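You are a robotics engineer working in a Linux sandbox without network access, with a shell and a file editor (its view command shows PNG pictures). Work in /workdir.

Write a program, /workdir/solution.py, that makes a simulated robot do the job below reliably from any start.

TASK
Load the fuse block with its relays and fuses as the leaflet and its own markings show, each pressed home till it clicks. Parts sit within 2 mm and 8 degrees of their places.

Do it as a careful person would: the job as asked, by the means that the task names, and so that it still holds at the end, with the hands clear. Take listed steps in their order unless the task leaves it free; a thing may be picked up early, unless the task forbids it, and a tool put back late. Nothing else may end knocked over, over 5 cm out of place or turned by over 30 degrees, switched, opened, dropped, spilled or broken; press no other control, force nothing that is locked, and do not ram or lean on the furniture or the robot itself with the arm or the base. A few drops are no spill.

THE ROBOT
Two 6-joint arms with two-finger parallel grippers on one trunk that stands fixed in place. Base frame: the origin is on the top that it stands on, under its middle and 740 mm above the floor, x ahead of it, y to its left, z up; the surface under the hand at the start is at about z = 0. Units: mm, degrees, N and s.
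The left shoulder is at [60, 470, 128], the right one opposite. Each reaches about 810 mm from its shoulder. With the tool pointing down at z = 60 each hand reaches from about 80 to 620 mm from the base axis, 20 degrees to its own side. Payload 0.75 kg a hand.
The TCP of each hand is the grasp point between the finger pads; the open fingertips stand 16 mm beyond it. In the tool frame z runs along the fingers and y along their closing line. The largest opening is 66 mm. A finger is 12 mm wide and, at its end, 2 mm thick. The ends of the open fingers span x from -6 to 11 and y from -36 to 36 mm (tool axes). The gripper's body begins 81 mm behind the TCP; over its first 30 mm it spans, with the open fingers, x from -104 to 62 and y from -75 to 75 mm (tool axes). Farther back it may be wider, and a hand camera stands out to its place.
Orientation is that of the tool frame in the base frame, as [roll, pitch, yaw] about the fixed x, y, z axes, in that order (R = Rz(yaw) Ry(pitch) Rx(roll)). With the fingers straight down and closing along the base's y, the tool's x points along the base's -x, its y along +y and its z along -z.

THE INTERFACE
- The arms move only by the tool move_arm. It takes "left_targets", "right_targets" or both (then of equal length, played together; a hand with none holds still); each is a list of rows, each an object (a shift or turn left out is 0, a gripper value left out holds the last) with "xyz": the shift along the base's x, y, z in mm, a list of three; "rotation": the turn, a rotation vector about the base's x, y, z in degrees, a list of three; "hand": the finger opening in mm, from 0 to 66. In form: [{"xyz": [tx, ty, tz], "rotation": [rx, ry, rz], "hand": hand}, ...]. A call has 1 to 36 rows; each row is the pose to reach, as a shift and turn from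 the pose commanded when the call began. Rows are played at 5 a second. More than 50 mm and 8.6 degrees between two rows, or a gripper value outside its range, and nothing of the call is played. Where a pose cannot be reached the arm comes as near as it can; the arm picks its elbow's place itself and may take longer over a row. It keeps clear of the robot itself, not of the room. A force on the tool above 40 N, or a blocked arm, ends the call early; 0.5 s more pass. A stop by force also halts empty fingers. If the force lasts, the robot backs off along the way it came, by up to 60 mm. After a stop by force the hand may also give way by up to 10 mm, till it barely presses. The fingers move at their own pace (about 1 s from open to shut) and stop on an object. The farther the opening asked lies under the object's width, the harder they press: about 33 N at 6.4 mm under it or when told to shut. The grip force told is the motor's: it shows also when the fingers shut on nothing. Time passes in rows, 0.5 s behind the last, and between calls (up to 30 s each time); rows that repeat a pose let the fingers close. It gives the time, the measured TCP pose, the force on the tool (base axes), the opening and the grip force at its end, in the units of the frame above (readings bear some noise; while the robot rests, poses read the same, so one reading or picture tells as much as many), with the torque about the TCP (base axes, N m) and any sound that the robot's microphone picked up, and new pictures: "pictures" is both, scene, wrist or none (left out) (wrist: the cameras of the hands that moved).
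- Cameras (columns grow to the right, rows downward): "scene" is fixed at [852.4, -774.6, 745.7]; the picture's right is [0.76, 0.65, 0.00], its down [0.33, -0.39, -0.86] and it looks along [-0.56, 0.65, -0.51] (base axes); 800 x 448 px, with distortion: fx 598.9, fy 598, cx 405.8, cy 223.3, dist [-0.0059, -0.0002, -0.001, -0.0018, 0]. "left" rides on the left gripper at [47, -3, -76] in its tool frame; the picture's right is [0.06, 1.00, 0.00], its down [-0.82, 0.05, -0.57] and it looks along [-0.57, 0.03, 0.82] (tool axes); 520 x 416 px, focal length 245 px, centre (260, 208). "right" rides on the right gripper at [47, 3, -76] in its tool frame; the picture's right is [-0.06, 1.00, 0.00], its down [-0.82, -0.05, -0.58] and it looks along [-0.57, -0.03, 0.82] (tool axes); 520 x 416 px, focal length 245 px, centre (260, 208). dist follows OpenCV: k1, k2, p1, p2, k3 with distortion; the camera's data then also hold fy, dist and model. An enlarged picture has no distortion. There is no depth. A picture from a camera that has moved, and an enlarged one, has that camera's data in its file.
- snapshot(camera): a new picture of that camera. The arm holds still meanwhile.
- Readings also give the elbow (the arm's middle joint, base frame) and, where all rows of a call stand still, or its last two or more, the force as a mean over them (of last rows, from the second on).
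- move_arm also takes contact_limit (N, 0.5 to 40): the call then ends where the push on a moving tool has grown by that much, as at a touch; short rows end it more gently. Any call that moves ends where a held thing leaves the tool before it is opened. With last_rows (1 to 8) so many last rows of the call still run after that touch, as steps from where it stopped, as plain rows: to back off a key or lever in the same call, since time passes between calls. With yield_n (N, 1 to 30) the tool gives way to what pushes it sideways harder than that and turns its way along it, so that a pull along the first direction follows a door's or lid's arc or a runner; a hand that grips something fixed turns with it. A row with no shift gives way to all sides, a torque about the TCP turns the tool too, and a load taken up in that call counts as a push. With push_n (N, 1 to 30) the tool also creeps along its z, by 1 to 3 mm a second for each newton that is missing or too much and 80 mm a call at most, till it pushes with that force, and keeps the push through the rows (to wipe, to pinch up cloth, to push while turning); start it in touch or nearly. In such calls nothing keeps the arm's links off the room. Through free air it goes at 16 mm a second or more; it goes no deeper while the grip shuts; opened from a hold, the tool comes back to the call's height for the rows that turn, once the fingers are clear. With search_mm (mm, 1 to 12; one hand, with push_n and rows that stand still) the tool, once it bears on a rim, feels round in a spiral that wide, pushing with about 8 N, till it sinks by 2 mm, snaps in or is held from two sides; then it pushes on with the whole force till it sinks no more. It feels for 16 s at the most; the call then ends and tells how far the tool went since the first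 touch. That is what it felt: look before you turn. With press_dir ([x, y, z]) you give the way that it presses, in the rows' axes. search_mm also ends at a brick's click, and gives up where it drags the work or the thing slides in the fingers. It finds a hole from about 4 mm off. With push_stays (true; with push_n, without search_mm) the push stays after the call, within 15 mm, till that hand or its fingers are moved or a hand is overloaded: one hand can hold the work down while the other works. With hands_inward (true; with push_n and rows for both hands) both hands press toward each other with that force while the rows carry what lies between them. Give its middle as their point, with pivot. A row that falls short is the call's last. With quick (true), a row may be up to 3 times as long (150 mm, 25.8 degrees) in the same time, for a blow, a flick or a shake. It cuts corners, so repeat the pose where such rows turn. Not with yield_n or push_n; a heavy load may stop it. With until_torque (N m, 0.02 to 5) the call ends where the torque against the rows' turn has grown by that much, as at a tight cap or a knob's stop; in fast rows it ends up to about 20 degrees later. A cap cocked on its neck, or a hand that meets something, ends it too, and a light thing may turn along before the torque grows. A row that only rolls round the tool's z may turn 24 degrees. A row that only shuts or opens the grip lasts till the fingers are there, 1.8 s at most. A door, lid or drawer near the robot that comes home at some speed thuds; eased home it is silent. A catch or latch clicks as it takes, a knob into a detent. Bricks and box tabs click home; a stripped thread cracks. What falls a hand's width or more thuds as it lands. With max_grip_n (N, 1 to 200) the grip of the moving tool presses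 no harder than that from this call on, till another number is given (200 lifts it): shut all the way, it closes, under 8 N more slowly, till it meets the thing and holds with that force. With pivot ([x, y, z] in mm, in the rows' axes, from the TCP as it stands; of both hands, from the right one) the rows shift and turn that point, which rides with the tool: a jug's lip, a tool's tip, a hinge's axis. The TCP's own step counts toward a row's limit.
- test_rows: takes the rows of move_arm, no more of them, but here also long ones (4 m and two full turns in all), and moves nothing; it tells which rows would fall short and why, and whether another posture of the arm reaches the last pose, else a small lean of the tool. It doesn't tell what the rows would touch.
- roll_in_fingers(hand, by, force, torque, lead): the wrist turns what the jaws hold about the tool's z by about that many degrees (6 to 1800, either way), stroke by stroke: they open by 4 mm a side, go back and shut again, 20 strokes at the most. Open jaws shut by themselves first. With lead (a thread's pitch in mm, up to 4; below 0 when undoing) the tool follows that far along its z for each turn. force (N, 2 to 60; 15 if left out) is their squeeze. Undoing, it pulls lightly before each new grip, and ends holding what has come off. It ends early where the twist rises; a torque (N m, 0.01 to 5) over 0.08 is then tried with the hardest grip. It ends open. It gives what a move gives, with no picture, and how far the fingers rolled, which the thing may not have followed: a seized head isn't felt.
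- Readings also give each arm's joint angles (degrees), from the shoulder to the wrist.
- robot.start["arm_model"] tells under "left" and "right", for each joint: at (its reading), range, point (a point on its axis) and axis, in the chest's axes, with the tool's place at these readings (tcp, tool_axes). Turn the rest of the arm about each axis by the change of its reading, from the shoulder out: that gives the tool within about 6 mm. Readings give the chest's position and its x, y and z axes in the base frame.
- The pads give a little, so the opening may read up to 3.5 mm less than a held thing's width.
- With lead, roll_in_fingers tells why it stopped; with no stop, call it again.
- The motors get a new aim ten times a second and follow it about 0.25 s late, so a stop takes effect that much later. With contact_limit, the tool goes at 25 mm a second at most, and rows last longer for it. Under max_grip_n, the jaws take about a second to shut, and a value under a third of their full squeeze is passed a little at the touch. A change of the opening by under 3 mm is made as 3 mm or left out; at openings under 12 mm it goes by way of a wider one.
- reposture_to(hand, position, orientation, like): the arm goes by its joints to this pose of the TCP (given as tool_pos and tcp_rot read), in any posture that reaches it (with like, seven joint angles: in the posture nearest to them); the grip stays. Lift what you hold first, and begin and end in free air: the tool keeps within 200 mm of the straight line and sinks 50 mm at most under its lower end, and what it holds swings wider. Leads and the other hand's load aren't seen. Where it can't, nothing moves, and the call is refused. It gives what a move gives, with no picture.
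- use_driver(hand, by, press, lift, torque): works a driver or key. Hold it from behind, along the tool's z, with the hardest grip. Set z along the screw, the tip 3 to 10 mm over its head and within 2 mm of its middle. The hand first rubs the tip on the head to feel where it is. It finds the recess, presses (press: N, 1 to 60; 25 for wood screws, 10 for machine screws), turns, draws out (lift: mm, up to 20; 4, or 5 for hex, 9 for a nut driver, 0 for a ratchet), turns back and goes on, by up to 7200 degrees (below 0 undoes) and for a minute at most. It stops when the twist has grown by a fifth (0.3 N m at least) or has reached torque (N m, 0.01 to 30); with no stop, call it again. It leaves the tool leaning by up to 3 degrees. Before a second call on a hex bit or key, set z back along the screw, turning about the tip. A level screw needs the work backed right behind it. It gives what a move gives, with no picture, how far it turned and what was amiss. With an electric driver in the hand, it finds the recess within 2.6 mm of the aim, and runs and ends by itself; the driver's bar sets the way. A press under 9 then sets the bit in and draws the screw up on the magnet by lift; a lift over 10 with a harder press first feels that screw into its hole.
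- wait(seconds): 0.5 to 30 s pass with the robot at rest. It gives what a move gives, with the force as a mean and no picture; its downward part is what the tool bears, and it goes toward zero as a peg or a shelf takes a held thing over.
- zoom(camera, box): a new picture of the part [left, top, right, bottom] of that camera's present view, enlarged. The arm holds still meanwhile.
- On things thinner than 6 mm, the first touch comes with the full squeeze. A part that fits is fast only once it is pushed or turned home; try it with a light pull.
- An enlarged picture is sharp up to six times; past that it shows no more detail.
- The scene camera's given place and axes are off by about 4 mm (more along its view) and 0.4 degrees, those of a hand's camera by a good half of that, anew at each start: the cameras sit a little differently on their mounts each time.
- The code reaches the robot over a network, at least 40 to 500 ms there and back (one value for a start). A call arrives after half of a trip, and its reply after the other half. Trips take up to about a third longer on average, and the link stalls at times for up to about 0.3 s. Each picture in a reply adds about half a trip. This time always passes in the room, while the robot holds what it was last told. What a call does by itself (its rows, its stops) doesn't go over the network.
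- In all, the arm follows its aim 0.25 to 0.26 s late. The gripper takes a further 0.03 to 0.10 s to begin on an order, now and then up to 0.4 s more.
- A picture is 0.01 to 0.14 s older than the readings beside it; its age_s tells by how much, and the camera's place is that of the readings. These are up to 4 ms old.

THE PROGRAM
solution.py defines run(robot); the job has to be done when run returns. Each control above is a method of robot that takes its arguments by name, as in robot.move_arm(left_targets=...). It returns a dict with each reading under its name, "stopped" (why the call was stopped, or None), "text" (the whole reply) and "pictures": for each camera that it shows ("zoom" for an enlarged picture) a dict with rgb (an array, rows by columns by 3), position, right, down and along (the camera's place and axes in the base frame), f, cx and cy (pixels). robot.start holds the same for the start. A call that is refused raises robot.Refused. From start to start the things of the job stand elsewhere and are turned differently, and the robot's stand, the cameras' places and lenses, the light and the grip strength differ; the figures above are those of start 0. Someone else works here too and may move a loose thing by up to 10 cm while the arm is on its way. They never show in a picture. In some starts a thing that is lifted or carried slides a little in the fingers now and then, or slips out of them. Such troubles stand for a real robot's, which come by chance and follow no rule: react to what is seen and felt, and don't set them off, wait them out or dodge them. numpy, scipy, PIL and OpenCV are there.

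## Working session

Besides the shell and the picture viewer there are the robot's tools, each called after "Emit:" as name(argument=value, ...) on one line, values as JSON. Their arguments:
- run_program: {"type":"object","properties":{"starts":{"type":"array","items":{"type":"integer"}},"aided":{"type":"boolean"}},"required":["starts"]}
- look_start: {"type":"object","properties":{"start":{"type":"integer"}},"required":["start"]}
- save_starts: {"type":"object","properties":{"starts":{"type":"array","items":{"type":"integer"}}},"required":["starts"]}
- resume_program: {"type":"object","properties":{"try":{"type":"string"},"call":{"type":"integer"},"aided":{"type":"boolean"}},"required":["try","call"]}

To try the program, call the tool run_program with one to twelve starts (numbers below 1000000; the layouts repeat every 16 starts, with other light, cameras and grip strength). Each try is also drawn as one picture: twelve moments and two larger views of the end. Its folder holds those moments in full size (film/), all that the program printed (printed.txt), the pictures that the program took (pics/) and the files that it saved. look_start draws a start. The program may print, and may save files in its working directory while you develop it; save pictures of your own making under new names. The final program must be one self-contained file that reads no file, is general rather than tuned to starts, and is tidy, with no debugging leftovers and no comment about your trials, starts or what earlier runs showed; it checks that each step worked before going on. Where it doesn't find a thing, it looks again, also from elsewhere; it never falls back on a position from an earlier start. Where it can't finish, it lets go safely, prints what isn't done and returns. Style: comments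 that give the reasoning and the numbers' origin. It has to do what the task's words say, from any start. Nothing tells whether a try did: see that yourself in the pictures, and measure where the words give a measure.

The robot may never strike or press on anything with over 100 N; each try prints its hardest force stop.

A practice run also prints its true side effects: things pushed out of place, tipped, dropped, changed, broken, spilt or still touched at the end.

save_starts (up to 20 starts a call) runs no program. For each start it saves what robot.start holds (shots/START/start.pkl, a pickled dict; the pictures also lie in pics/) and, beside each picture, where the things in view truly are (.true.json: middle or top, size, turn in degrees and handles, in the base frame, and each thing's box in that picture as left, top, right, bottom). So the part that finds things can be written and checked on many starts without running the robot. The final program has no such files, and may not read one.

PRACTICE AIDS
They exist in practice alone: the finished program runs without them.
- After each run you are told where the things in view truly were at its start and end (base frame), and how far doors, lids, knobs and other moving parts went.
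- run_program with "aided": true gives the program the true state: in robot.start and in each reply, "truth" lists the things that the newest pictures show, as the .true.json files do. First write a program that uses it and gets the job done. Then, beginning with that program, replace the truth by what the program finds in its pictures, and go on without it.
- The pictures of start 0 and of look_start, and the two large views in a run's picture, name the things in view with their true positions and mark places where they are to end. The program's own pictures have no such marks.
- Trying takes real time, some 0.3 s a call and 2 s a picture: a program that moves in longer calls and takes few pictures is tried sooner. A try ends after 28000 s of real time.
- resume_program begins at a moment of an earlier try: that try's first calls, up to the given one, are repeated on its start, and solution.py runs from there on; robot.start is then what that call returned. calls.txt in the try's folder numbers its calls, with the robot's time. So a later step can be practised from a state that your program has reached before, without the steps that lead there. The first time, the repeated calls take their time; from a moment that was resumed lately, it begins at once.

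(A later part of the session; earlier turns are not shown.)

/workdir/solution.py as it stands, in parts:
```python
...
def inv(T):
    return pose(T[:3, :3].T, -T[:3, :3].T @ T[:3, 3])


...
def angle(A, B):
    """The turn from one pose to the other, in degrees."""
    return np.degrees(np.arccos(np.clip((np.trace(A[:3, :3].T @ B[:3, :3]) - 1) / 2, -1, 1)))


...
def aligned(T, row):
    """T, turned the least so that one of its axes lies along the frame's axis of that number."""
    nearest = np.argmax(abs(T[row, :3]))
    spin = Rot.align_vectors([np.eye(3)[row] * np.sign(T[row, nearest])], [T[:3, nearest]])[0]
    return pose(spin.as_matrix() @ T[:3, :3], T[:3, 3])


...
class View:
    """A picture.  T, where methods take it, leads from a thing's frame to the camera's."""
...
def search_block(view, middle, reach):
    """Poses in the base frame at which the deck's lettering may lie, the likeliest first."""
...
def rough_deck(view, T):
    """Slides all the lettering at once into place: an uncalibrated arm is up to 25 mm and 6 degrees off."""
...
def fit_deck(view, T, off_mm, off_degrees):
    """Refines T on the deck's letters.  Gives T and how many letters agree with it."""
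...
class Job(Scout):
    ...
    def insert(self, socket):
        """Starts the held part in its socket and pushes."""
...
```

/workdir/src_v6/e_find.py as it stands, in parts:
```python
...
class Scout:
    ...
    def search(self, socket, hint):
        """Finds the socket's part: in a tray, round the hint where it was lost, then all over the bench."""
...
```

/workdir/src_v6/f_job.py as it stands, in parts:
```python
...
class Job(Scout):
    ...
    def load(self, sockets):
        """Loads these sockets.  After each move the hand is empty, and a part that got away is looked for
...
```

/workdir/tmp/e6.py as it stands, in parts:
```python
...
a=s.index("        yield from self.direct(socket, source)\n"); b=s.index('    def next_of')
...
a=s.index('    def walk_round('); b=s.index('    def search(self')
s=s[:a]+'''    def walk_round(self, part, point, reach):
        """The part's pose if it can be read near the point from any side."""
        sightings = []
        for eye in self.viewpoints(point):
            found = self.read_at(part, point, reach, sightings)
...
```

Emit:
run_program(starts=[64,65,66,67,68,69,70,71,72,73,74,75])

```text
start 64: the program ran to its end; ended at 816 s after 608 calls; force stops 0; side effects: none; picture: runs/034_start64/film.png
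truly, at the start (base frame, mm): black cube relay middle [127.0, -294.0, 22.0], turned 89.0 degrees; grey cube relay middle [77.0, -292.0, 22.0], turned 89.0 degrees; blue cube relay middle [128.0, -240.0, 22.0], turned 89.0 degrees; brown cube relay middle [78.0, -238.0, 22.0], turned 89.0 degrees; white micro relay middle [178.0, -241.0, 22.0], turned 89.0 degrees; green micro relay middle [227.0, -296.0, 22.0], turned 89.0 degrees; black micro relay middle [177.0, -295.0, 22.0], turned 89.0 degrees; red maxi fuse middle [124.0, 207.0, 20.0], turned 89.0 degrees; orange maxi fuse middle [84.0, 208.0, 20.0], turned 89.0 degrees; yellow maxi fuse middle [125.0, 261.0, 20.0], turned 89.0 degrees; blue maxi fuse middle [85.0, 262.0, 20.0], turned 89.0 degrees; pink cartridge fuse middle [204.0, 205.0, 24.0], turned 89.0 degrees; green cartridge fuse middle [164.0, 206.0, 24.0], turned 89.0 degrees; blue cartridge fuse middle [244.0, 204.0, 24.0], turned 89.0 degrees; red cartridge fuse middle [165.0, 260.0, 24.0], turned 89.0 degrees; pink cartridge fuse middle [205.0, 259.0, 24.0], turned 89.0 degrees
truly, at the end (base frame, mm): black cube relay middle [102.0, -109.0, 55.0], turned 88.0 degrees; grey cube relay middle [104.0, -47.0, 55.0], turned 89.0 degrees; blue cube relay middle [105.0, 15.0, 55.0], turned 89.0 degrees; brown cube relay middle [107.0, 77.0, 55.0], turned 89.0 degrees; white micro relay middle [153.0, -113.0, 55.0], turned 89.0 degrees; green micro relay middle [154.0, -65.0, 55.0], turned 89.0 degrees; black micro relay middle [156.0, -17.0, 55.0], turned 89.0 degrees; red maxi fuse middle [157.0, 33.0, 53.0], turned 89.0 degrees; orange maxi fuse middle [158.0, 81.0, 53.0], turned 89.0 degrees; yellow maxi fuse middle [206.0, 79.0, 53.0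], turned 89.0 degrees; blue maxi fuse middle [205.0, 31.0, 53.0], turned 89.0 degrees; pink cartridge fuse middle [201.0, -122.0, 49.0], turned 89.0 degrees; green cartridge fuse middle [202.0, -98.0, 49.0], turned 89.0 degrees; blue cartridge fuse middle [202.0, -74.0, 49.0], turned 89.0 degrees; red cartridge fuse middle [203.0, -50.0, 49.0], turned 88.0 degrees; yellow cartridge fuse middle [204.0, -26.0, 49.0], turned 88.0 degrees

start 65: the program ran to its end; ended at 1038 s after 598 calls; force stops 0; side effects: none; picture: runs/034_start65/film.png
truly, at the start (base frame, mm): black cube relay middle [117.0, -260.0, 22.0], turned 87.0 degrees; grey cube relay middle [68.0, -257.0, 22.0], turned 87.0 degrees; blue cube relay middle [120.0, -206.0, 22.0], turned 87.0 degrees; brown cube relay middle [70.0, -203.0, 22.0], turned 87.0 degrees; white micro relay middle [170.0, -208.0, 22.0], turned 87.0 degrees; green micro relay middle [217.0, -265.0, 22.0], turned 87.0 degrees; black micro relay middle [167.0, -262.0, 22.0], turned 87.0 degrees; red maxi fuse middle [130.0, 241.0, 20.0], turned 87.0 degrees; orange maxi fuse middle [90.0, 243.0, 20.0], turned 87.0 degrees; yellow maxi fuse middle [133.0, 294.0, 20.0], turned 87.0 degrees; blue maxi fuse middle [93.0, 297.0, 20.0], turned 87.0 degrees; pink cartridge fuse middle [210.0, 236.0, 24.0], turned 87.0 degrees; green cartridge fuse middle [170.0, 238.0, 24.0], turned 87.0 degrees; blue cartridge fuse middle [249.0, 234.0, 24.0], turned 87.0 degrees; red cartridge fuse middle [173.0, 292.0, 24.0], turned 87.0 degrees; yellow cartridge fuse middle [252.0, 288.0, 24.0], turned 87.0 degrees
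truly, at the end (base frame, mm): black cube relay middle [98.0, -74.0, 55.0], turned 87.0 degrees; grey cube relay middle [102.0, -13.0, 55.0], turned 87.0 degrees; blue cube relay middle [105.0, 50.0, 55.0], turned 87.0 degrees; brown cube relay middle [109.0, 111.0, 55.0], turned 87.0 degrees; white micro relay middle [149.0, -80.0, 55.0], turned 87.0 degrees; green micro relay middle [152.0, -32.0, 55.0], turned 87.0 degrees; black micro relay middle [154.0, 16.0, 55.0], turned 86.0 degrees; red maxi fuse middle [157.0, 66.0, 53.0], turned 87.0 degrees; orange maxi fuse middle [160.0, 114.0, 53.0], turned 87.0 degrees; yellow maxi fuse middle [208.0, 111.0, 53.0], turned 87.0 degrees; blue maxi fuse middle [205.0, 63.0, 53.0], turned 87.0 degrees; pink cartridge fuse middle [203.0, 29.0, 49.0], turned 87.0 degrees; green cartridge fuse middle [198.0, -67.0, 48.0], turned 87.0 degrees; blue cartridge fuse middle [199.0, -43.0, 48.0], turned 87.0 degrees; red cartridge fuse middle [201.0, -19.0, 48.0], turned 87.0 degrees; yellow cartridge fuse middle [202.0, 5.0, 48.0], turned 87.0 degrees

start 66: the program ran to its end; ended at 837 s after 656 calls; force stops 0; side effects: none; picture: runs/034_start66/film.png
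truly, at the start (base frame, mm): black cube relay middle [202.0, 227.0, 22.0], turned -89.0 degrees; grey cube relay middle [252.0, 228.0, 22.0], turned -89.0 degrees; blue cube relay middle [203.0, 173.0, 22.0], turned -89.0 degrees; brown cube relay middle [253.0, 174.0, 22.0], turned -89.0 degrees; white micro relay middle [153.0, 172.0, 22.0], turned -89.0 degrees; green micro relay middle [102.0, 226.0, 22.0], turned -89.0 degrees; black micro relay middle [152.0, 226.0, 22.0], turned -89.0 degrees; red maxi fuse middle [224.0, -273.0, 20.0], turned -89.0 degrees; orange maxi fuse middle [264.0, -272.0, 20.0], turned -89.0 degrees; yellow maxi fuse middle [225.0, -327.0, 20.0], turned -89.0 degrees; blue maxi fuse middle [265.0, -326.0, 20.0], turned -89.0 degrees; pink cartridge fuse middle [144.0, -274.0, 24.0], turned -89.0 degrees; green cartridge fuse middle [184.0, -273.0, 24.0], turned -89.0 degrees; blue cartridge fuse middle [104.0, -274.0, 24.0], turned -89.0 degrees; red cartridge fuse middle [185.0, -327.0, 24.0], turned -89.0 degrees; yellow cartridge fuse middle [105.0, -328.0, 24.0], turned -89.0 degrees
truly, at the end (base frame, mm): black cube relay middle [234.0, 43.0, 55.0], turned -89.0 degrees; grey cube relay middle [234.0, -18.0, 55.0], turned -89.0 degrees; blue cube relay middle [235.0, -81.0, 55.0], turned -89.0 degrees; brown cube relay middle [236.0, -142.0, 55.0], turned -89.0 degrees; white micro relay middle [183.0, 46.0, 55.0], turned -89.0 degrees; green micro relay middle [183.0, -2.0, 55.0], turned -89.0 degrees; black micro relay middle [184.0, -50.0, 55.0], turned -89.0 degrees; red maxi fuse middle [185.0, -100.0, 53.0], turned -89.0 degrees; orange maxi fuse middle [185.0, -148.0, 53.0], turned -89.0 degrees; yellow maxi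 fuse middle [137.0, -149.0, 53.0], turned -89.0 degrees; blue maxi fuse middle [137.0, -101.0, 53.0], turned -89.0 degrees; pink cartridge fuse middle [134.0, 53.0, 48.0], turned -90.0 degrees; green cartridge fuse middle [135.0, 29.0, 48.0], turned -89.0 degrees; blue cartridge fuse middle [135.0, 5.0, 48.0], turned -89.0 degrees; red cartridge fuse middle [135.0, -19.0, 48.0], turned -89.0 degrees; yellow cartridge fuse middle [136.0, -43.0, 48.0], turned -90.0 degrees

start 67: the program ran to its end; ended at 880 s after 648 calls; force stops 0; side effects: none; picture: runs/034_start67/film.png
truly, at the start (base frame, mm): black cube relay middle [113.0, -300.0, 22.0], turned 85.0 degrees; grey cube relay middle [63.0, -296.0, 22.0], turned 85.0 degrees; blue cube relay middle [117.0, -247.0, 22.0], turned 85.0 degrees; brown cube relay middle [67.0, -242.0, 22.0], turned 85.0 degrees; white micro relay middle [167.0, -251.0, 22.0], turned 85.0 degrees; green micro relay middle [212.0, -309.0, 22.0], turned 85.0 degrees; black micro relay middle [162.0, -305.0, 22.0], turned 85.0 degrees; red maxi fuse middle [139.0, 199.0, 20.0], turned 85.0 degrees; orange maxi fuse middle [99.0, 202.0, 20.0], turned 85.0 degrees; yellow maxi fuse middle [143.0, 253.0, 20.0], turned 85.0 degrees; blue maxi fuse middle [103.0, 256.0, 20.0], turned 85.0 degrees; pink cartridge fuse middle [218.0, 193.0, 24.0], turned 85.0 degrees; green cartridge fuse middle [179.0, 196.0, 24.0], turned 85.0 degrees; blue cartridge fuse middle [258.0, 189.0, 24.0], turned 85.0 degrees; red cartridge fuse middle [183.0, 250.0, 24.0], turned 85.0 degrees; yellow cartridge fuse middle [263.0, 243.0, 24.0], turned 85.0 degrees
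truly, at the end (base frame, mm): black cube relay middle [99.0, -115.0, 56.0], turned 85.0 degrees; grey cube relay middle [104.0, -53.0, 55.0], turned 85.0 degrees; blue cube relay middle [109.0, 9.0, 55.0], turned 85.0 degrees; brown cube relay middle [114.0, 71.0, 55.0], turned 86.0 degrees; white micro relay middle [149.0, -122.0, 55.0], turned 85.0 degrees; green micro relay middle [153.0, -74.0, 55.0], turned 85.0 degrees; black micro relay middle [157.0, -26.0, 55.0], turned 85.0 degrees; red maxi fuse middle [161.0, 24.0, 53.0], turned 85.0 degrees; orange maxi fuse middle [165.0, 71.0, 53.0], turned 85.0 degrees; yellow maxi fuse middle [213.0, 68.0, 53.0], turned 85.0 degrees; blue maxi fuse middle [209.0, 20.0, 53.0], turned 85.0 degrees; pink cartridge fuse middle [206.0, -14.0, 48.0], turned 86.0 degrees; green cartridge fuse middle [199.0, -110.0, 48.0], turned 85.0 degrees; blue cartridge fuse middle [201.0, -86.0, 48.0], turned 85.0 degrees; red cartridge fuse middle [202.0, -61.0, 48.0], turned 85.0 degrees; yellow cartridge fuse middle [205.0, -38.0, 48.0], turned 85.0 degrees

start 68: the program ran to its end; ended at 767 s after 590 calls; force stops 0; side effects: none; picture: runs/034_start68/film.png
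truly, at the start (base frame, mm): black cube relay middle [205.0, 229.0, 22.0], turned -83.0 degrees; grey cube relay middle [255.0, 234.0, 22.0], turned -83.0 degrees; blue cube relay middle [211.0, 175.0, 22.0], turned -83.0 degrees; brown cube relay middle [261.0, 181.0, 22.0], turned -83.0 degrees; white micro relay middle [162.0, 169.0, 22.0], turned -83.0 degrees; green micro relay middle [106.0, 217.0, 22.0], turned -83.0 degrees; black micro relay middle [155.0, 223.0, 22.0], turned -83.0 degrees; red maxi fuse middle [277.0, -267.0, 20.0], turned -83.0 degrees; orange maxi fuse middle [317.0, -262.0, 20.0], turned -83.0 degrees; yellow maxi fuse middle [283.0, -320.0, 20.0], turned -83.0 degrees; blue maxi fuse middle [323.0, -316.0, 20.0], turned -83.0 degrees; pink cartridge fuse middle [197.0, -276.0, 24.0], turned -83.0 degrees; green cartridge fuse middle [237.0, -271.0, 24.0], turned -83.0 degrees; blue cartridge fuse middle [158.0, -280.0, 24.0], turned -83.0 degrees; red cartridge fuse middle [243.0, -325.0, 24.0], turned -83.0 degrees; yellow cartridge fuse middle [164.0, -334.0, 24.0], turned -83.0 degrees
truly, at the end (base frame, mm): black cube relay middle [255.0, 49.0, 55.0], turned -83.0 degrees; grey cube relay middle [262.0, -13.0, 56.0], turned -84.0 degrees; blue cube relay middle [269.0, -74.0, 55.0], turned -83.0 degrees; brown cube relay middle [276.0, -136.0, 55.0], turned -83.0 degrees; white micro relay middle [204.0, 46.0, 55.0], turned -83.0 degrees; green micro relay middle [209.0, -1.0, 55.0], turned -84.0 degrees; black micro relay middle [215.0, -49.0, 55.0], turned -83.0 degrees; red maxi fuse middle [220.0, -99.0, 53.0], turned -83.0 degrees; orange maxi fuse middle [226.0, -147.0, 53.0], turned -83.0 degrees; yellow maxi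 fuse middle [178.0, -152.0, 53.0], turned -83.0 degrees; blue maxi fuse middle [173.0, -104.0, 53.0], turned -83.0 degrees; pink cartridge fuse middle [155.0, 48.0, 48.0], turned -83.0 degrees; green cartridge fuse middle [158.0, 25.0, 48.0], turned -84.0 degrees; blue cartridge fuse middle [161.0, 1.0, 48.0], turned -83.0 degrees; red cartridge fuse middle [163.0, -23.0, 48.0], turned -83.0 degrees; yellow cartridge fuse middle [166.0, -47.0, 48.0], turned -83.0 degrees

start 69: the program ran to its end; ended at 60 s after 28 calls; force stops 0; side effects: none; picture: runs/034_start69/film.png
truly, at the start (base frame, mm): black cube relay middle [379.0, 118.0, 22.0], turned -97.0 degrees; grey cube relay middle [428.0, 112.0, 22.0], turned -97.0 degrees; blue cube relay middle [372.0, 64.0, 22.0], turned -97.0 degrees; brown cube relay middle [422.0, 58.0, 22.0], turned -97.0 degrees; white micro relay middle [323.0, 70.0, 22.0], turned -97.0 degrees; green micro relay middle [279.0, 129.0, 22.0], turned -97.0 degrees; black micro relay middle [329.0, 124.0, 22.0], turned -97.0 degrees; red maxi fuse middle [336.0, -380.0, 20.0], turned -97.0 degrees; orange maxi fuse middle [375.0, -385.0, 20.0], turned -97.0 degrees; yellow maxi fuse middle [329.0, -434.0, 20.0], turned -97.0 degrees; blue maxi fuse middle [369.0, -439.0, 20.0], turned -97.0 degrees; pink cartridge fuse middle [256.0, -371.0, 24.0], turned -97.0 degrees; green cartridge fuse middle [296.0, -376.0, 24.0], turned -97.0 degrees; blue cartridge fuse middle [216.0, -367.0, 24.0], turned -97.0 degrees; red cartridge fuse middle [290.0, -429.0, 24.0], turned -97.0 degrees; yellow cartridge fuse middle [210.0, -420.0, 24.0], turned -97.0 degrees
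truly, at the end (base frame, mm): black cube relay middle [379.0, 118.0, 22.0], turned -97.0 degrees; grey cube relay middle [428.0, 112.0, 22.0], turned -97.0 degrees; blue cube relay middle [372.0, 64.0, 22.0], turned -97.0 degrees; brown cube relay middle [422.0, 58.0, 22.0], turned -97.0 degrees; white micro relay middle [323.0, 70.0, 22.0], turned -97.0 degrees; green micro relay middle [279.0, 129.0, 22.0], turned -97.0 degrees; black micro relay middle [329.0, 124.0, 22.0], turned -97.0 degrees; red maxi fuse middle [336.0, -380.0, 20.0], turned -97.0 degrees; orange maxi fuse middle [375.0, -385.0, 20.0], turned -97.0 degrees; yellow maxi fuse middle [329.0, -434.0, 20.0], turned -97.0 degrees; blue maxi fuse middle [369.0, -439.0, 20.0], turned -97.0 degrees; pink cartridge fuse middle [256.0, -371.0, 24.0], turned -97.0 degrees; green cartridge fuse middle [296.0, -376.0, 24.0], turned -97.0 degrees; blue cartridge fuse middle [216.0, -367.0, 24.0], turned -97.0 degrees; red cartridge fuse middle [290.0, -429.0, 24.0], turned -97.0 degrees; yellow cartridge fuse middle [210.0, -420.0, 24.0], turned -97.0 degrees
the fuse block was not found
Not done: the black cube relay FAN is not home in its socket.
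Not done: the grey cube relay PUMP is not home in its socket.
Not done: the blue cube relay MAIN is not home in its socket.
Not done: the brown cube relay START is not home in its socket.
Not done: the white micro relay HORN is not home in its socket.
Not done: the green micro relay FOG is not home in its socket.
Not done: the black micro relay WIPE is not home in its socket.
Not done: the red maxi fuse 50 is not home in its socket.
Not done: the orange maxi fuse 40 is not home in its socket.
Not done: the blue maxi fuse 60 is not home in its socket.
Not done: the yellow maxi fuse 20 is not home in its socket.
Not done: the pink cartridge fuse 30 is not home in its socket.
Not done: the green cartridge fuse 40 is not home in its socket.
Not done: the blue cartridge fuse 20 is not home in its socket.
Not done: the red cartridge fuse 50 is not home in its socket.
Not done: the yellow cartridge fuse 60 is not home in its socket.
Not done: the pink cartridge fuse 30 is not home in its socket.

start 70: the program ran to its end; ended at 878 s after 597 calls; force stops 0; side effects: none; picture: runs/034_start70/film.png
truly, at the start (base frame, mm): black cube relay middle [381.0, 128.0, 22.0], turned -95.0 degrees; grey cube relay middle [431.0, 124.0, 22.0], turned -95.0 degrees; blue cube relay middle [377.0, 74.0, 22.0], turned -95.0 degrees; brown cube relay middle [426.0, 70.0, 22.0], turned -95.0 degrees; white micro relay middle [327.0, 78.0, 22.0], turned -95.0 degrees; green micro relay middle [282.0, 136.0, 22.0], turned -95.0 degrees; black micro relay middle [331.0, 132.0, 22.0], turned -95.0 degrees; red maxi fuse middle [354.0, -372.0, 20.0], turned -95.0 degrees; orange maxi fuse middle [394.0, -375.0, 20.0], turned -95.0 degrees; yellow maxi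 fuse middle [349.0, -425.0, 20.0], turned -95.0 degrees; blue maxi fuse middle [389.0, -429.0, 20.0], turned -95.0 degrees; pink cartridge fuse middle [274.0, -365.0, 24.0], turned -95.0 degrees; green cartridge fuse middle [314.0, -368.0, 24.0], turned -95.0 degrees; blue cartridge fuse middle [234.0, -361.0, 24.0], turned -95.0 degrees; red cartridge fuse middle [309.0, -422.0, 24.0], turned -95.0 degrees; yellow cartridge fuse middle [230.0, -415.0, 24.0], turned -95.0 degrees
truly, at the end (base frame, mm): black cube relay middle [394.0, -58.0, 55.0], turned -95.0 degrees; grey cube relay middle [389.0, -120.0, 55.0], turned -95.0 degrees; blue cube relay middle [384.0, -181.0, 55.0], turned -95.0 degrees; brown cube relay middle [379.0, -243.0, 56.0], turned -95.0 degrees; white micro relay middle [344.0, -51.0, 55.0], turned -95.0 degrees; green micro relay middle [340.0, -98.0, 55.0], turned -95.0 degrees; black micro relay middle [336.0, -146.0, 55.0], turned -94.0 degrees; red maxi fuse middle [332.0, -196.0, 53.0], turned -95.0 degrees; orange maxi fuse middle [327.0, -244.0, 53.0], turned -95.0 degrees; yellow maxi fuse middle [280.0, -240.0, 53.0], turned -95.0 degrees; blue maxi fuse middle [284.0, -192.0, 53.0], turned -95.0 degrees; pink cartridge fuse middle [287.0, -158.0, 48.0], turned -95.0 degrees; green cartridge fuse middle [295.0, -62.0, 48.0], turned -95.0 degrees; blue cartridge fuse middle [293.0, -86.0, 48.0], turned -95.0 degrees; red cartridge fuse middle [291.0, -110.0, 48.0], turned -95.0 degrees; yellow cartridge fuse middle [289.0, -134.0, 48.0], turned -95.0 degrees

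start 71: the program ran to its end; ended at 1015 s after 718 calls; force stops 0; side effects: none; picture: runs/034_start71/film.png
truly, at the start (base frame, mm): black cube relay middle [365.0, 158.0, 22.0], turned -92.0 degrees; grey cube relay middle [415.0, 156.0, 22.0], turned -92.0 degrees; blue cube relay middle [363.0, 104.0, 22.0], turned -92.0 degrees; brown cube relay middle [413.0, 102.0, 22.0], turned -92.0 degrees; white micro relay middle [313.0, 105.0, 22.0], turned -92.0 degrees; green micro relay middle [265.0, 161.0, 22.0], turned -92.0 degrees; black micro relay middle [315.0, 159.0, 22.0], turned -92.0 degrees; red maxi fuse middle [366.0, -342.0, 20.0], turned -92.0 degrees; orange maxi fuse middle [406.0, -344.0, 20.0], turned -92.0 degrees; yellow maxi fuse middle [364.0, -396.0, 20.0], turned -92.0 degrees; blue maxi fuse middle [404.0, -398.0, 20.0], turned -92.0 degrees; pink cartridge fuse middle [286.0, -340.0, 24.0], turned -92.0 degrees; green cartridge fuse middle [326.0, -341.0, 24.0], turned -92.0 degrees; blue cartridge fuse middle [246.0, -339.0, 24.0], turned -92.0 degrees; red cartridge fuse middle [324.0, -395.0, 24.0], turned -92.0 degrees; yellow cartridge fuse middle [244.0, -393.0, 24.0], turned -92.0 degrees
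truly, at the end (base frame, mm): black cube relay middle [389.0, -27.0, 55.0], turned -92.0 degrees; grey cube relay middle [387.0, -89.0, 55.0], turned -92.0 degrees; blue cube relay middle [385.0, -151.0, 55.0], turned -92.0 degrees; brown cube relay middle [384.0, -213.0, 55.0], turned -91.0 degrees; white micro relay middle [338.0, -23.0, 55.0], turned -92.0 degrees; green micro relay middle [336.0, -71.0, 55.0], turned -92.0 degrees; black micro relay middle [335.0, -118.0, 55.0], turned -92.0 degrees; red maxi fuse middle [334.0, -169.0, 53.0], turned -92.0 degrees; orange maxi fuse middle [332.0, -216.0, 53.0], turned -92.0 degrees; yellow maxi fuse middle [284.0, -215.0, 53.0], turned -92.0 degrees; blue maxi fuse middle [286.0, -167.0, 53.0], turned -92.0 degrees; pink cartridge fuse middle [290.0, -13.0, 48.0], turned -92.0 degrees; green cartridge fuse middle [289.0, -37.0, 48.0], turned -92.0 degrees; blue cartridge fuse middle [289.0, -61.0, 48.0], turned -91.0 degrees; red cartridge fuse middle [288.0, -85.0, 48.0], turned -91.0 degrees; yellow cartridge fuse middle [287.0, -109.0, 48.0], turned -91.0 degrees
yellow cartridge fuse 60: it slipped out of the fingers

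start 72: the program ran to its end; ended at 785 s after 666 calls; force stops 0; side effects: none; picture: runs/034_start72/film.png
truly, at the start (base frame, mm): black cube relay middle [175.0, 245.0, 22.0], turned -84.0 degrees; grey cube relay middle [225.0, 250.0, 22.0], turned -84.0 degrees; blue cube relay middle [180.0, 191.0, 22.0], turned -84.0 degrees; brown cube relay middle [230.0, 196.0, 22.0], turned -84.0 degrees; white micro relay middle [130.0, 186.0, 22.0], turned -84.0 degrees; green micro relay middle [75.0, 235.0, 22.0], turned -84.0 degrees; black micro relay middle [125.0, 240.0, 22.0], turned -84.0 degrees; red maxi fuse middle [239.0, -251.0, 20.0], turned -84.0 degrees; orange maxi fuse middle [278.0, -247.0, 20.0], turned -84.0 degrees; yellow maxi fuse middle [244.0, -305.0, 20.0], turned -84.0 degrees; blue maxi fuse middle [284.0, -301.0, 20.0], turned -84.0 degrees; pink cartridge fuse middle [159.0, -259.0, 24.0], turned -84.0 degrees; green cartridge fuse middle [199.0, -255.0, 24.0], turned -84.0 degrees; blue cartridge fuse middle [119.0, -263.0, 24.0], turned -84.0 degrees; red cartridge fuse middle [204.0, -309.0, 24.0], turned -84.0 degrees; yellow cartridge fuse middle [124.0, -317.0, 24.0], turned -84.0 degrees
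truly, at the end (base frame, mm): black cube relay middle [222.0, 65.0, 55.0], turned -84.0 degrees; grey cube relay middle [228.0, 3.0, 55.0], turned -84.0 degrees; blue cube relay middle [234.0, -59.0, 55.0], turned -85.0 degrees; brown cube relay middle [240.0, -121.0, 55.0], turned -84.0 degrees; white micro relay middle [171.0, 63.0, 55.0], turned -84.0 degrees; green micro relay middle [175.0, 15.0, 55.0], turned -84.0 degrees; black micro relay middle [180.0, -33.0, 55.0], turned -84.0 degrees; red maxi fuse middle [185.0, -83.0, 53.0], turned -84.0 degrees; orange maxi fuse middle [190.0, -130.0, 53.0], turned -84.0 degrees; yellow maxi fuse middle [142.0, -135.0, 53.0], turned -84.0 degrees; blue maxi fuse middle [137.0, -87.0, 53.0], turned -84.0 degrees; pink cartridge fuse middle [134.0, -53.0, 48.0], turned -85.0 degrees; green cartridge fuse middle [125.0, 42.0, 48.0], turned -85.0 degrees; blue cartridge fuse middle [127.0, 18.0, 48.0], turned -84.0 degrees; red cartridge fuse middle [129.0, -6.0, 48.0], turned -84.0 degrees; yellow cartridge fuse middle [132.0, -30.0, 48.0], turned -85.0 degrees

start 73: the program ran to its end; ended at 896 s after 633 calls; force stops 0; side effects: none; picture: runs/034_start73/film.png
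truly, at the start (base frame, mm): black cube relay middle [131.0, -277.0, 22.0], turned 90.0 degrees; grey cube relay middle [81.0, -277.0, 22.0], turned 90.0 degrees; blue cube relay middle [131.0, -223.0, 22.0], turned 90.0 degrees; brown cube relay middle [81.0, -223.0, 22.0], turned 90.0 degrees; white micro relay middle [181.0, -224.0, 22.0], turned 90.0 degrees; green micro relay middle [231.0, -278.0, 22.0], turned 90.0 degrees; black micro relay middle [181.0, -278.0, 22.0], turned 90.0 degrees; red maxi fuse middle [119.0, 223.0, 20.0], turned 90.0 degrees; orange maxi fuse middle [79.0, 223.0, 20.0], turned 90.0 degrees; yellow maxi fuse middle [120.0, 277.0, 20.0], turned 90.0 degrees; blue maxi fuse middle [80.0, 277.0, 20.0], turned 90.0 degrees; pink cartridge fuse middle [199.0, 222.0, 24.0], turned 90.0 degrees; green cartridge fuse middle [159.0, 223.0, 24.0], turned 90.0 degrees; blue cartridge fuse middle [239.0, 222.0, 24.0], turned 90.0 degrees; red cartridge fuse middle [160.0, 277.0, 24.0], turned 90.0 degrees; yellow cartridge fuse middle [240.0, 276.0, 24.0], turned 90.0 degrees
truly, at the end (base frame, mm): black cube relay middle [103.0, -93.0, 55.0], turned 90.0 degrees; grey cube relay middle [104.0, -31.0, 55.0], turned 90.0 degrees; blue cube relay middle [104.0, 31.0, 55.0], turned 90.0 degrees; brown cube relay middle [104.0, 93.0, 55.0], turned 90.0 degrees; white micro relay middle [154.0, -96.0, 55.0], turned 90.0 degrees; green micro relay middle [155.0, -48.0, 55.0], turned 90.0 degrees; black micro relay middle [155.0, 0.0, 55.0], turned 90.0 degrees; red maxi fuse middle [155.0, 50.0, 53.0], turned 90.0 degrees; orange maxi fuse middle [156.0, 97.0, 53.0], turned 90.0 degrees; yellow maxi fuse middle [204.0, 97.0, 53.0],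 turned 90.0 degrees; blue maxi fuse middle [203.0, 49.0, 53.0], turned 90.0 degrees; pink cartridge fuse middle [202.0, -105.0, 48.0], turned 89.0 degrees; green cartridge fuse middle [202.0, -81.0, 48.0], turned 90.0 degrees; blue cartridge fuse middle [202.0, -57.0, 48.0], turned 90.0 degrees; red cartridge fuse middle [203.0, -33.0, 48.0], turned 90.0 degrees; yellow cartridge fuse middle [203.0, -9.0, 48.0], turned 89.0 degrees

start 74: the program ran to its end; ended at 798 s after 587 calls; force stops 0; side effects: none; picture: runs/034_start74/film.png
truly, at the start (base frame, mm): black cube relay middle [174.0, 207.0, 22.0], turned -84.0 degrees; grey cube relay middle [224.0, 213.0, 22.0], turned -84.0 degrees; blue cube relay middle [180.0, 154.0, 22.0], turned -84.0 degrees; brown cube relay middle [230.0, 159.0, 22.0], turned -84.0 degrees; white micro relay middle [130.0, 148.0, 22.0], turned -84.0 degrees; green micro relay middle [75.0, 197.0, 22.0], turned -84.0 degrees; black micro relay middle [125.0, 202.0, 22.0], turned -84.0 degrees; red maxi fuse middle [242.0, -288.0, 20.0], turned -84.0 degrees; orange maxi fuse middle [281.0, -284.0, 20.0], turned -84.0 degrees; yellow maxi fuse middle [247.0, -342.0, 20.0], turned -84.0 degrees; blue maxi fuse middle [287.0, -338.0, 20.0], turned -84.0 degrees; pink cartridge fuse middle [162.0, -297.0, 24.0], turned -84.0 degrees; green cartridge fuse middle [202.0, -293.0, 24.0], turned -84.0 degrees; blue cartridge fuse middle [122.0, -301.0, 24.0], turned -84.0 degrees; red cartridge fuse middle [207.0, -346.0, 24.0], turned -84.0 degrees; yellow cartridge fuse middle [128.0, -355.0, 24.0], turned -84.0 degrees
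truly, at the end (base frame, mm): black cube relay middle [223.0, 27.0, 55.0], turned -84.0 degrees; grey cube relay middle [229.0, -34.0, 55.0], turned -84.0 degrees; blue cube relay middle [235.0, -96.0, 55.0], turned -84.0 degrees; brown cube relay middle [242.0, -157.0, 55.0], turned -84.0 degrees; white micro relay middle [172.0, 25.0, 55.0], turned -84.0 degrees; green micro relay middle [176.0, -23.0, 56.0], turned -84.0 degrees; black micro relay middle [181.0, -71.0, 55.0], turned -84.0 degrees; red maxi fuse middle [187.0, -120.0, 53.0], turned -84.0 degrees; orange maxi fuse middle [192.0, -168.0, 53.0], turned -84.0 degrees; yellow maxi fuse middle [144.0, -173.0, 53.0], turned -84.0 degrees; blue maxi fuse middle [139.0, -125.0, 53.0], turned -84.0 degrees; pink cartridge fuse middle [135.0, -91.0, 48.0], turned -84.0 degrees; green cartridge fuse middle [125.0, 4.0, 48.0], turned -84.0 degrees; blue cartridge fuse middle [128.0, -20.0, 48.0], turned -84.0 degrees; red cartridge fuse middle [130.0, -44.0, 48.0], turned -84.0 degrees; yellow cartridge fuse middle [133.0, -68.0, 48.0], turned -84.0 degrees

start 75: the program ran to its end; ended at 755 s after 594 calls; force stops 0; side effects: none; picture: runs/034_start75/film.png
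truly, at the start (base frame, mm): black cube relay middle [200.0, 247.0, 22.0], turned -84.0 degrees; grey cube relay middle [249.0, 252.0, 22.0], turned -84.0 degrees; blue cube relay middle [205.0, 193.0, 22.0], turned -84.0 degrees; brown cube relay middle [255.0, 198.0, 22.0], turned -84.0 degrees; white micro relay middle [155.0, 188.0, 22.0], turned -84.0 degrees; green micro relay middle [100.0, 237.0, 22.0], turned -84.0 degrees; black micro relay middle [150.0, 242.0, 22.0], turned -84.0 degrees; red maxi fuse middle [264.0, -249.0, 20.0], turned -84.0 degrees; orange maxi fuse middle [303.0, -245.0, 20.0], turned -84.0 degrees; yellow maxi fuse middle [269.0, -303.0, 20.0], turned -84.0 degrees; blue maxi fuse middle [309.0, -299.0, 20.0], turned -84.0 degrees; pink cartridge fuse middle [184.0, -257.0, 24.0], turned -84.0 degrees; green cartridge fuse middle [224.0, -253.0, 24.0], turned -84.0 degrees; blue cartridge fuse middle [144.0, -261.0, 24.0], turned -84.0 degrees; red cartridge fuse middle [229.0, -307.0, 24.0], turned -84.0 degrees; yellow cartridge fuse middle [149.0, -315.0, 24.0], turned -84.0 degrees
truly, at the end (base frame, mm): black cube relay middle [247.0, 67.0, 55.0], turned -84.0 degrees; grey cube relay middle [253.0, 5.0, 55.0], turned -84.0 degrees; blue cube relay middle [259.0, -57.0, 55.0], turned -84.0 degrees; brown cube relay middle [265.0, -119.0, 56.0], turned -84.0 degrees; white micro relay middle [196.0, 65.0, 55.0], turned -84.0 degrees; green micro relay middle [200.0, 17.0, 55.0], turned -84.0 degrees; black micro relay middle [205.0, -31.0, 55.0], turned -84.0 degrees; red maxi fuse middle [210.0, -81.0, 53.0], turned -84.0 degrees; orange maxi fuse middle [215.0, -128.0, 53.0], turned -84.0 degrees; yellow maxi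 fuse middle [167.0, -133.0, 53.0], turned -84.0 degrees; blue maxi fuse middle [162.0, -85.0, 53.0], turned -84.0 degrees; pink cartridge fuse middle [159.0, -52.0, 48.0], turned -85.0 degrees; green cartridge fuse middle [149.0, 44.0, 48.0], turned -84.0 degrees; blue cartridge fuse middle [152.0, 20.0, 48.0], turned -85.0 degrees; red cartridge fuse middle [154.0, -4.0, 48.0], turned -84.0 degrees; yellow cartridge fuse middle [156.0, -28.0, 48.0], turned -84.0 degrees
```

```bash
cd /workdir; ls runs/034_start69 runs/034_start69/pics; cat runs/034_start69/calls.txt | cut -c1-260
```

```text
runs/034_start69:
calls.txt
film
film.png
pics
printed.txt
solution.py

runs/034_start69/pics:
000_left.json
000_left.png
000_right.json
000_right.png
000_scene.json
000_scene.png
008_zoom.json
008_zoom.png
009_zoom.json
009_zoom.png
010_zoom.json
010_zoom.png
012_zoom.json
012_zoom.png
016_left.json
016_left.png
019_left.json
019_left.png
022_left.json
022_left.png
029_right.json
029_right.png
032_right.json
032_right.png
035_right.json
035_right.png
1 0.9 s reposture_to
2 2.5 s move_arm
3 4.4 s move_arm
4 5.4 s reposture_to
5 6.8 s move_arm
6 8.5 s move_arm
7 8.8 s zoom
8 9.9 s zoom
9 11.1 s zoom
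10 12.3 s zoom
11 14.2 s reposture_to
12 18.7 s move_arm
13 19.0 s snapshot
14 23.8 s move_arm
15 24.1 s snapshot
16 29.0 s move_arm
17 29.3 s snapshot
18 33.2 s move_arm
19 36.2 s move_arm
20 37.3 s reposture_to
21 41.7 s move_arm
22 42.0 s snapshot
23 46.8 s move_arm
24 47.1 s snapshot
25 52.1 s move_arm
26 52.4 s snapshot
27 56.5 s move_arm
28 59.5 s move_arm
```

View /workdir/runs/034_start69/film.png

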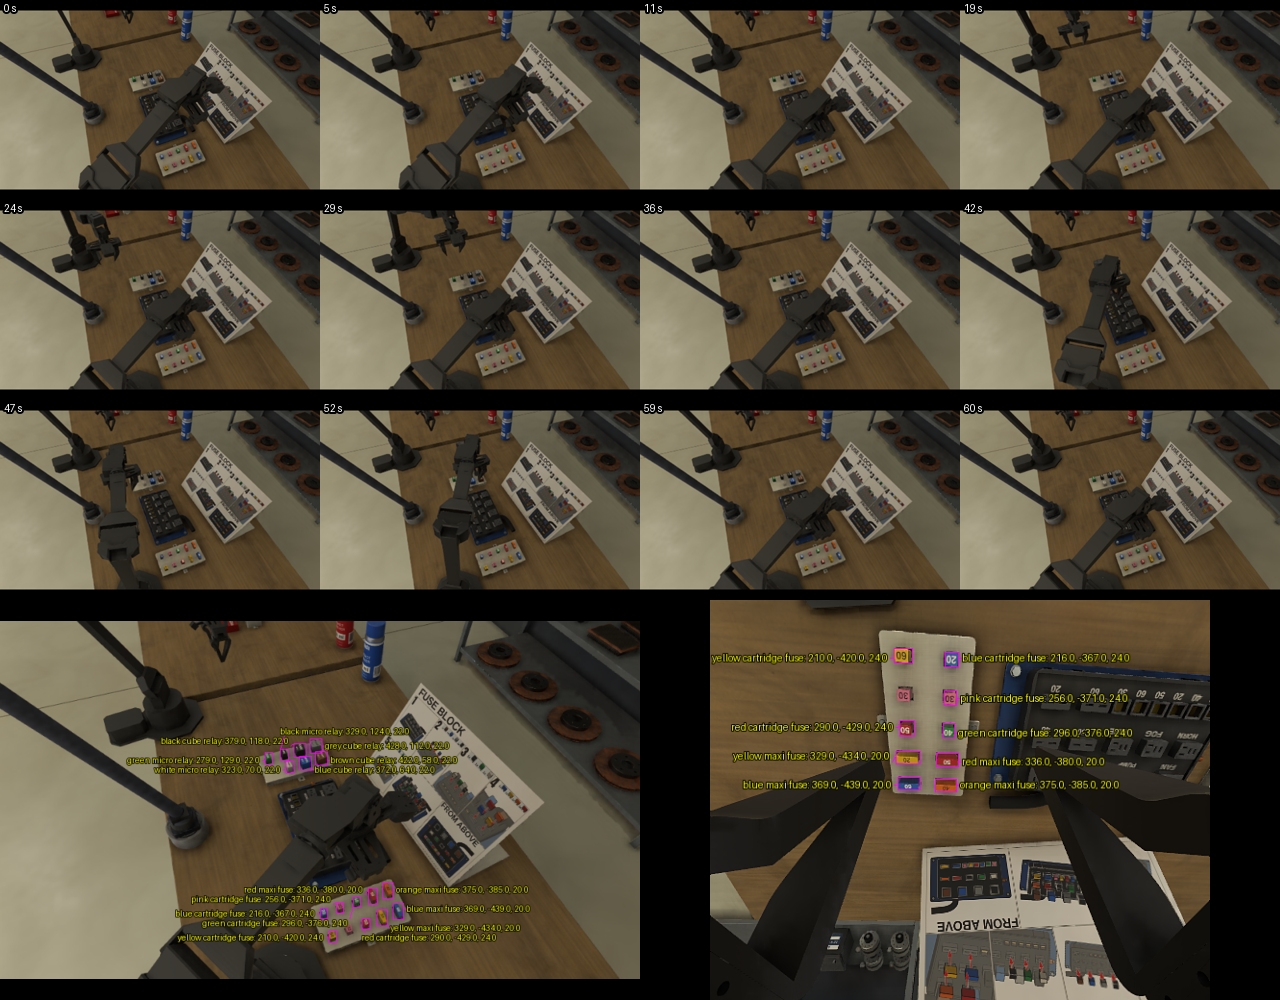

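```bash
cd /workdir && python - <<'E'
import cv2,numpy as np
d='runs/034_start69/pics/'
ims=[cv2.imread(d+n+'.png') for n in ['000_left','016_left','019_left','022_left','000_right','029_right','032_right','035_right']]
cv2.imwrite('tmp/a.png',cv2.resize(np.vstack([np.hstack(ims[:4]),np.hstack(ims[4:])]),None,fx=.8,fy=.8))
E
ls shots | head -80; python - <<'E'
import glob,json,re
seen={}
for f in glob.glob('/workdir/runs/*/pics/000_scene.json')+glob.glob('/workdir/shots/*/pics/000_scene.json'):
    m=re.search(r'start(\d+)|shots/(\d+)',f); s=int(m.group(1) or m.group(2))
    j=json.load(open(f)); seen[s]=j
print(list(j.keys()))
for s in sorted(seen,key=lambda s:(s%16,s)): print(s%16,s,[round(x) for x in seen[s]['position']],[round(x,2) for x in seen[s]['along']])
E
```

```text
0
1
10
11
12
13
14
15
2
3
4
5
6
7
8
9
['position', 'right', 'down', 'along', 'f', 'cx', 'cy', 'fy', 'dist', 'model', 'age_s']
0 0 [852, -775, 746] [-0.56, 0.65, -0.51]
0 32 [702, -660, 1000] [-0.42, 0.56, -0.72]
0 48 [615, -536, 628] [-0.51, 0.63, -0.59]
0 64 [683, -654, 1018] [-0.41, 0.55, -0.73]
1 1 [592, 588, 1111] [-0.34, -0.49, -0.8]
1 33 [641, 932, 1366] [-0.29, -0.58, -0.76]
1 49 [666, 491, 619] [-0.57, -0.57, -0.58]
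1 65 [471, 697, 1084] [-0.25, -0.57, -0.78]
2 2 [-212, 352, 799] [0.43, -0.48, -0.77]
2 50 [-355, -527, 1127] [0.45, 0.38, -0.81]
2 66 [-312, -533, 655] [0.53, 0.57, -0.63]
3 3 [356, 534, 762] [-0.24, -0.64, -0.73]
3 51 [293, -117, 997] [-0.08, 0.11, -0.99]
3 67 [454, 363, 855] [-0.35, -0.44, -0.83]
4 4 [-222, 551, 584] [0.48, -0.69, -0.54]
4 36 [-285, 483, 611] [0.58, -0.58, -0.56]
4 52 [-156, -453, 843] [0.41, 0.46, -0.79]
4 68 [-83, 430, 805] [0.28, -0.55, -0.79]
5 5 [105, 337, 808] [0.19, -0.56, -0.8]
5 21 [-209, -1440, 930] [0.34, 0.8, -0.49]
5 37 [75, -801, 649] [0.31, 0.73, -0.61]
5 53 [-202, 591, 745] [0.58, -0.59, -0.56]
5 69 [91, -632, 872] [0.26, 0.52, -0.81]
6 6 [-294, -442, 728] [0.65, 0.39, -0.65]
6 22 [94, 584, 1074] [0.2, -0.61, -0.77]
6 38 [128, 301, 849] [0.22, -0.49, -0.84]
6 54 [79, 406, 745] [0.29, -0.63, -0.72]
6 70 [42, 342, 787] [0.31, -0.54, -0.78]
7 7 [-133, 438, 1112] [0.36, -0.47, -0.8]
7 23 [108, -154, 976] [0.18, 0.08, -0.98]
7 39 [-16, 260, 833] [0.36, -0.44, -0.82]
7 55 [97, 389, 787] [0.26, -0.61, -0.75]
7 71 [-123, 459, 1103] [0.34, -0.47, -0.81]
8 8 [-244, 300, 817] [0.45, -0.43, -0.79]
8 40 [96, -881, 1036] [0.09, 0.68, -0.73]
8 72 [-494, 225, 601] [0.76, -0.35, -0.54]
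9 9 [431, 254, 1297] [-0.18, -0.22, -0.96]
9 57 [1012, 1056, 969] [-0.51, -0.68, -0.52]
9 73 [392, 479, 809] [-0.26, -0.56, -0.79]
10 10 [-267, 299, 800] [0.54, -0.39, -0.75]
10 42 [-257, 351, 748] [0.53, -0.45, -0.71]
10 74 [-231, 270, 817] [0.44, -0.43, -0.79]
11 11 [-190, 253, 859] [0.48, -0.3, -0.83]
11 59 [-171, 299, 846] [0.39, -0.42, -0.82]
11 75 [-308, 367, 700] [0.55, -0.5, -0.66]
12 12 [-271, -447, 766] [0.52, 0.46, -0.72]
13 13 [-351, -1051, 1308] [0.39, 0.58, -0.71]
13 45 [-131, -698, 1141] [0.33, 0.49, -0.8]
13 61 [-93, 341, 778] [0.45, -0.48, -0.75]
14 14 [-281, -415, 885] [0.52, 0.37, -0.77]
14 46 [-272, -522, 803] [0.46, 0.5, -0.73]
15 15 [768, 882, 1357] [-0.36, -0.55, -0.75]
15 63 [423, 484, 817] [-0.29, -0.55, -0.79]
```

View /workdir/tmp/a.png

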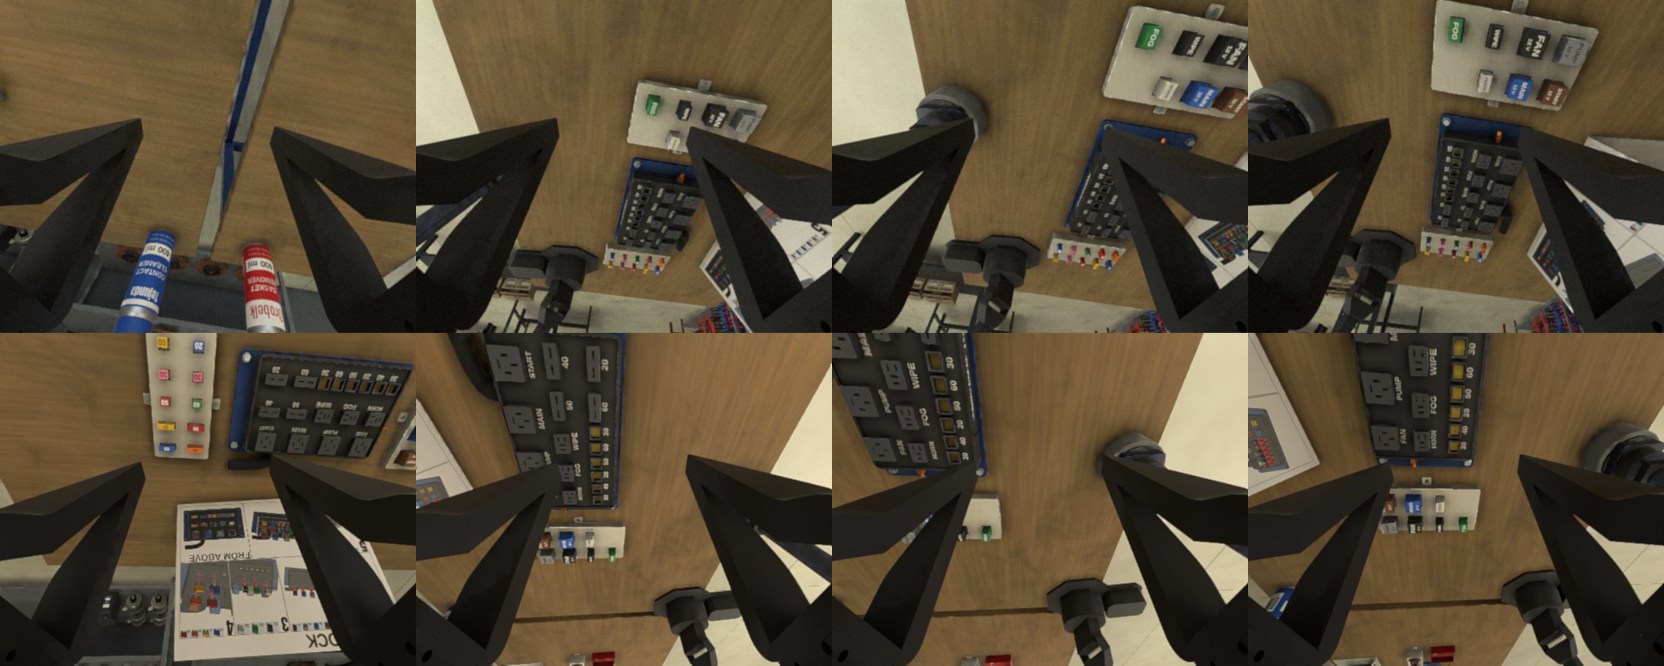

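```bash
cd /workdir && cat > tmp/fb.py <<'E'
import sys,json,time,numpy as np,cv2
sys.path.insert(0,'/workdir')
from solution import *
def load(p):
    j=json.load(open(p+'.json')); j['rgb']=cv2.imread(p+'.png')[...,::-1].copy(); return View(j)
d='runs/034_start69/pics/'
# truth: FAN relay in tray; block approx
for n in ['000_right','016_left','019_left','022_left','029_right','032_right','035_right']:
    v=load(d+n); t=time.time()
    gs=search_block(v,(250,0),280)
    print(n,round(time.time()-t,2))
    for g in gs:
        T,l=fit_deck(v,rough_deck(v,inv(v.given)@g),10,1)
        T2,l2=fit_deck(v,rough_deck(v,inv(v.given)@g),15,4)
        B=v.given@T2
        print('   ',g[:2,3].round(),round(np.degrees(np.arctan2(g[1,0],g[0,0]))),l,l2,B[:3,3].round(),round(angle(B,aligned(B,2)),1))
E
python tmp/fb.py; grep -n "def find_block" -A32 src/e_find.py
```

```text
000_right 0.77
    [ 344. -177.] -96 0 0 [ 347. -168.  -16.] 0.0
    [ 396. -182.] 84 0 0 [ 399. -178.   -8.] 0.0
    [477. 125.] 28 0 0 [480. 124.  -0.] 0.0
016_left 0.81
    [ 386. -139.] -98 0 0 [ 389. -150.   -8.] 0.0
    [-54. -59.] 44 0 0 [-56. -63.  -8.] 0.0
    [168. 325.] 4 0 0 [170. 325.   8.] 0.0
019_left 0.64
    [ 352. -133.] -96 0 0 [ 356. -141.   -8.] 0.0
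    [195. -66.] 82 0 0 [194. -70.  -0.] 0.0
    [629. -36.] -56 0 0 [629. -37.  -0.] 0.0
022_left 0.94
    [ 348. -123.] -96 0 0 [ 351. -136.  -16.] 0.0
    [376. 240.] 4 0 0 [378. 241.  -8.] 0.0
    [-25. 133.] 62 0 0 [-33. 130.  -8.] 0.0
029_right 0.72
    [ 346. -155.] -96 7 8 [ 348. -155.    0.] 4.2
    [ 395. -222.] 84 0 0 [ 391. -222.    8.] 0.0
    [439.  85.] -2 0 0 [440.  85.   0.] 0.0
032_right 0.87
    [ 348. -145.] -96 7 7 [ 345. -147.    7.] 3.4
    [ 264. -241.] 176 0 0 [ 265. -241.    0.] 0.0
    [201. -10.] 82 0 0 [206.  -2. -16.] 0.0
035_right 0.68
    [ 345. -151.] -96 7 9 [ 346. -153.   -0.] 4.6
    [226. -51.] 84 0 0 [226. -49.  -8.] 0.0
    [392.  56.] 176 0 0 [348.  67. -16.] 0.0
57:    def find_block(self):
58-        """The block's pose in the base frame, from the scene camera or else from the hands'."""
59-        scene = View(self.robot.start['pictures']['scene'])
60-        middle = (250, 0)  # of the bench that both arms reach
61-
62-        def enlarged(point, radius):
63-            box = scene.box(inv(scene.given), point, radius)
64-            return View(self.robot.zoom(camera='scene', box=box)['pictures']['zoom'])
65-
66-        def confirmed(view, guess):
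67-            T, letters = fit_deck(view, rough_deck(view, inv(view.given) @ guess), 10, 1)
68-            log('confirm', letters)  #D
69-            return at_height(aligned(view.given @ T, 2), 0) if letters >= 12 else None
70-
71-        for guess in search_block(enlarged((*middle, DECK), 260), middle, 280):
72-            block = confirmed(enlarged(apply(guess, DECK_MIDDLE), 130), guess)
73-            if block is not None:
74-                return block
75-        for arm in self.arms:
76-            self.use(arm)
77-            side = np.sign(arm.shoulder()[1])
78-            for x, y in ((250, 200), (170, 100), (300, 100)):
79-                arm.move(shift(x, y * side, 250) @ turn('z', 90 * side) @ turn('x', 180), hand=66)
80-                view = arm.look()
81-                for guess in search_block(view, middle, 280):
82-                    block = confirmed(view, guess)
83-                    if block is not None:
84-                        return block
85-        raise Trouble('the fuse block was not found')
86-
87-    def see_block(self, rough=False):
88-        """Corrects the arm's idea of its pose by a picture of the deck."""
89-        arm = self.arm
```

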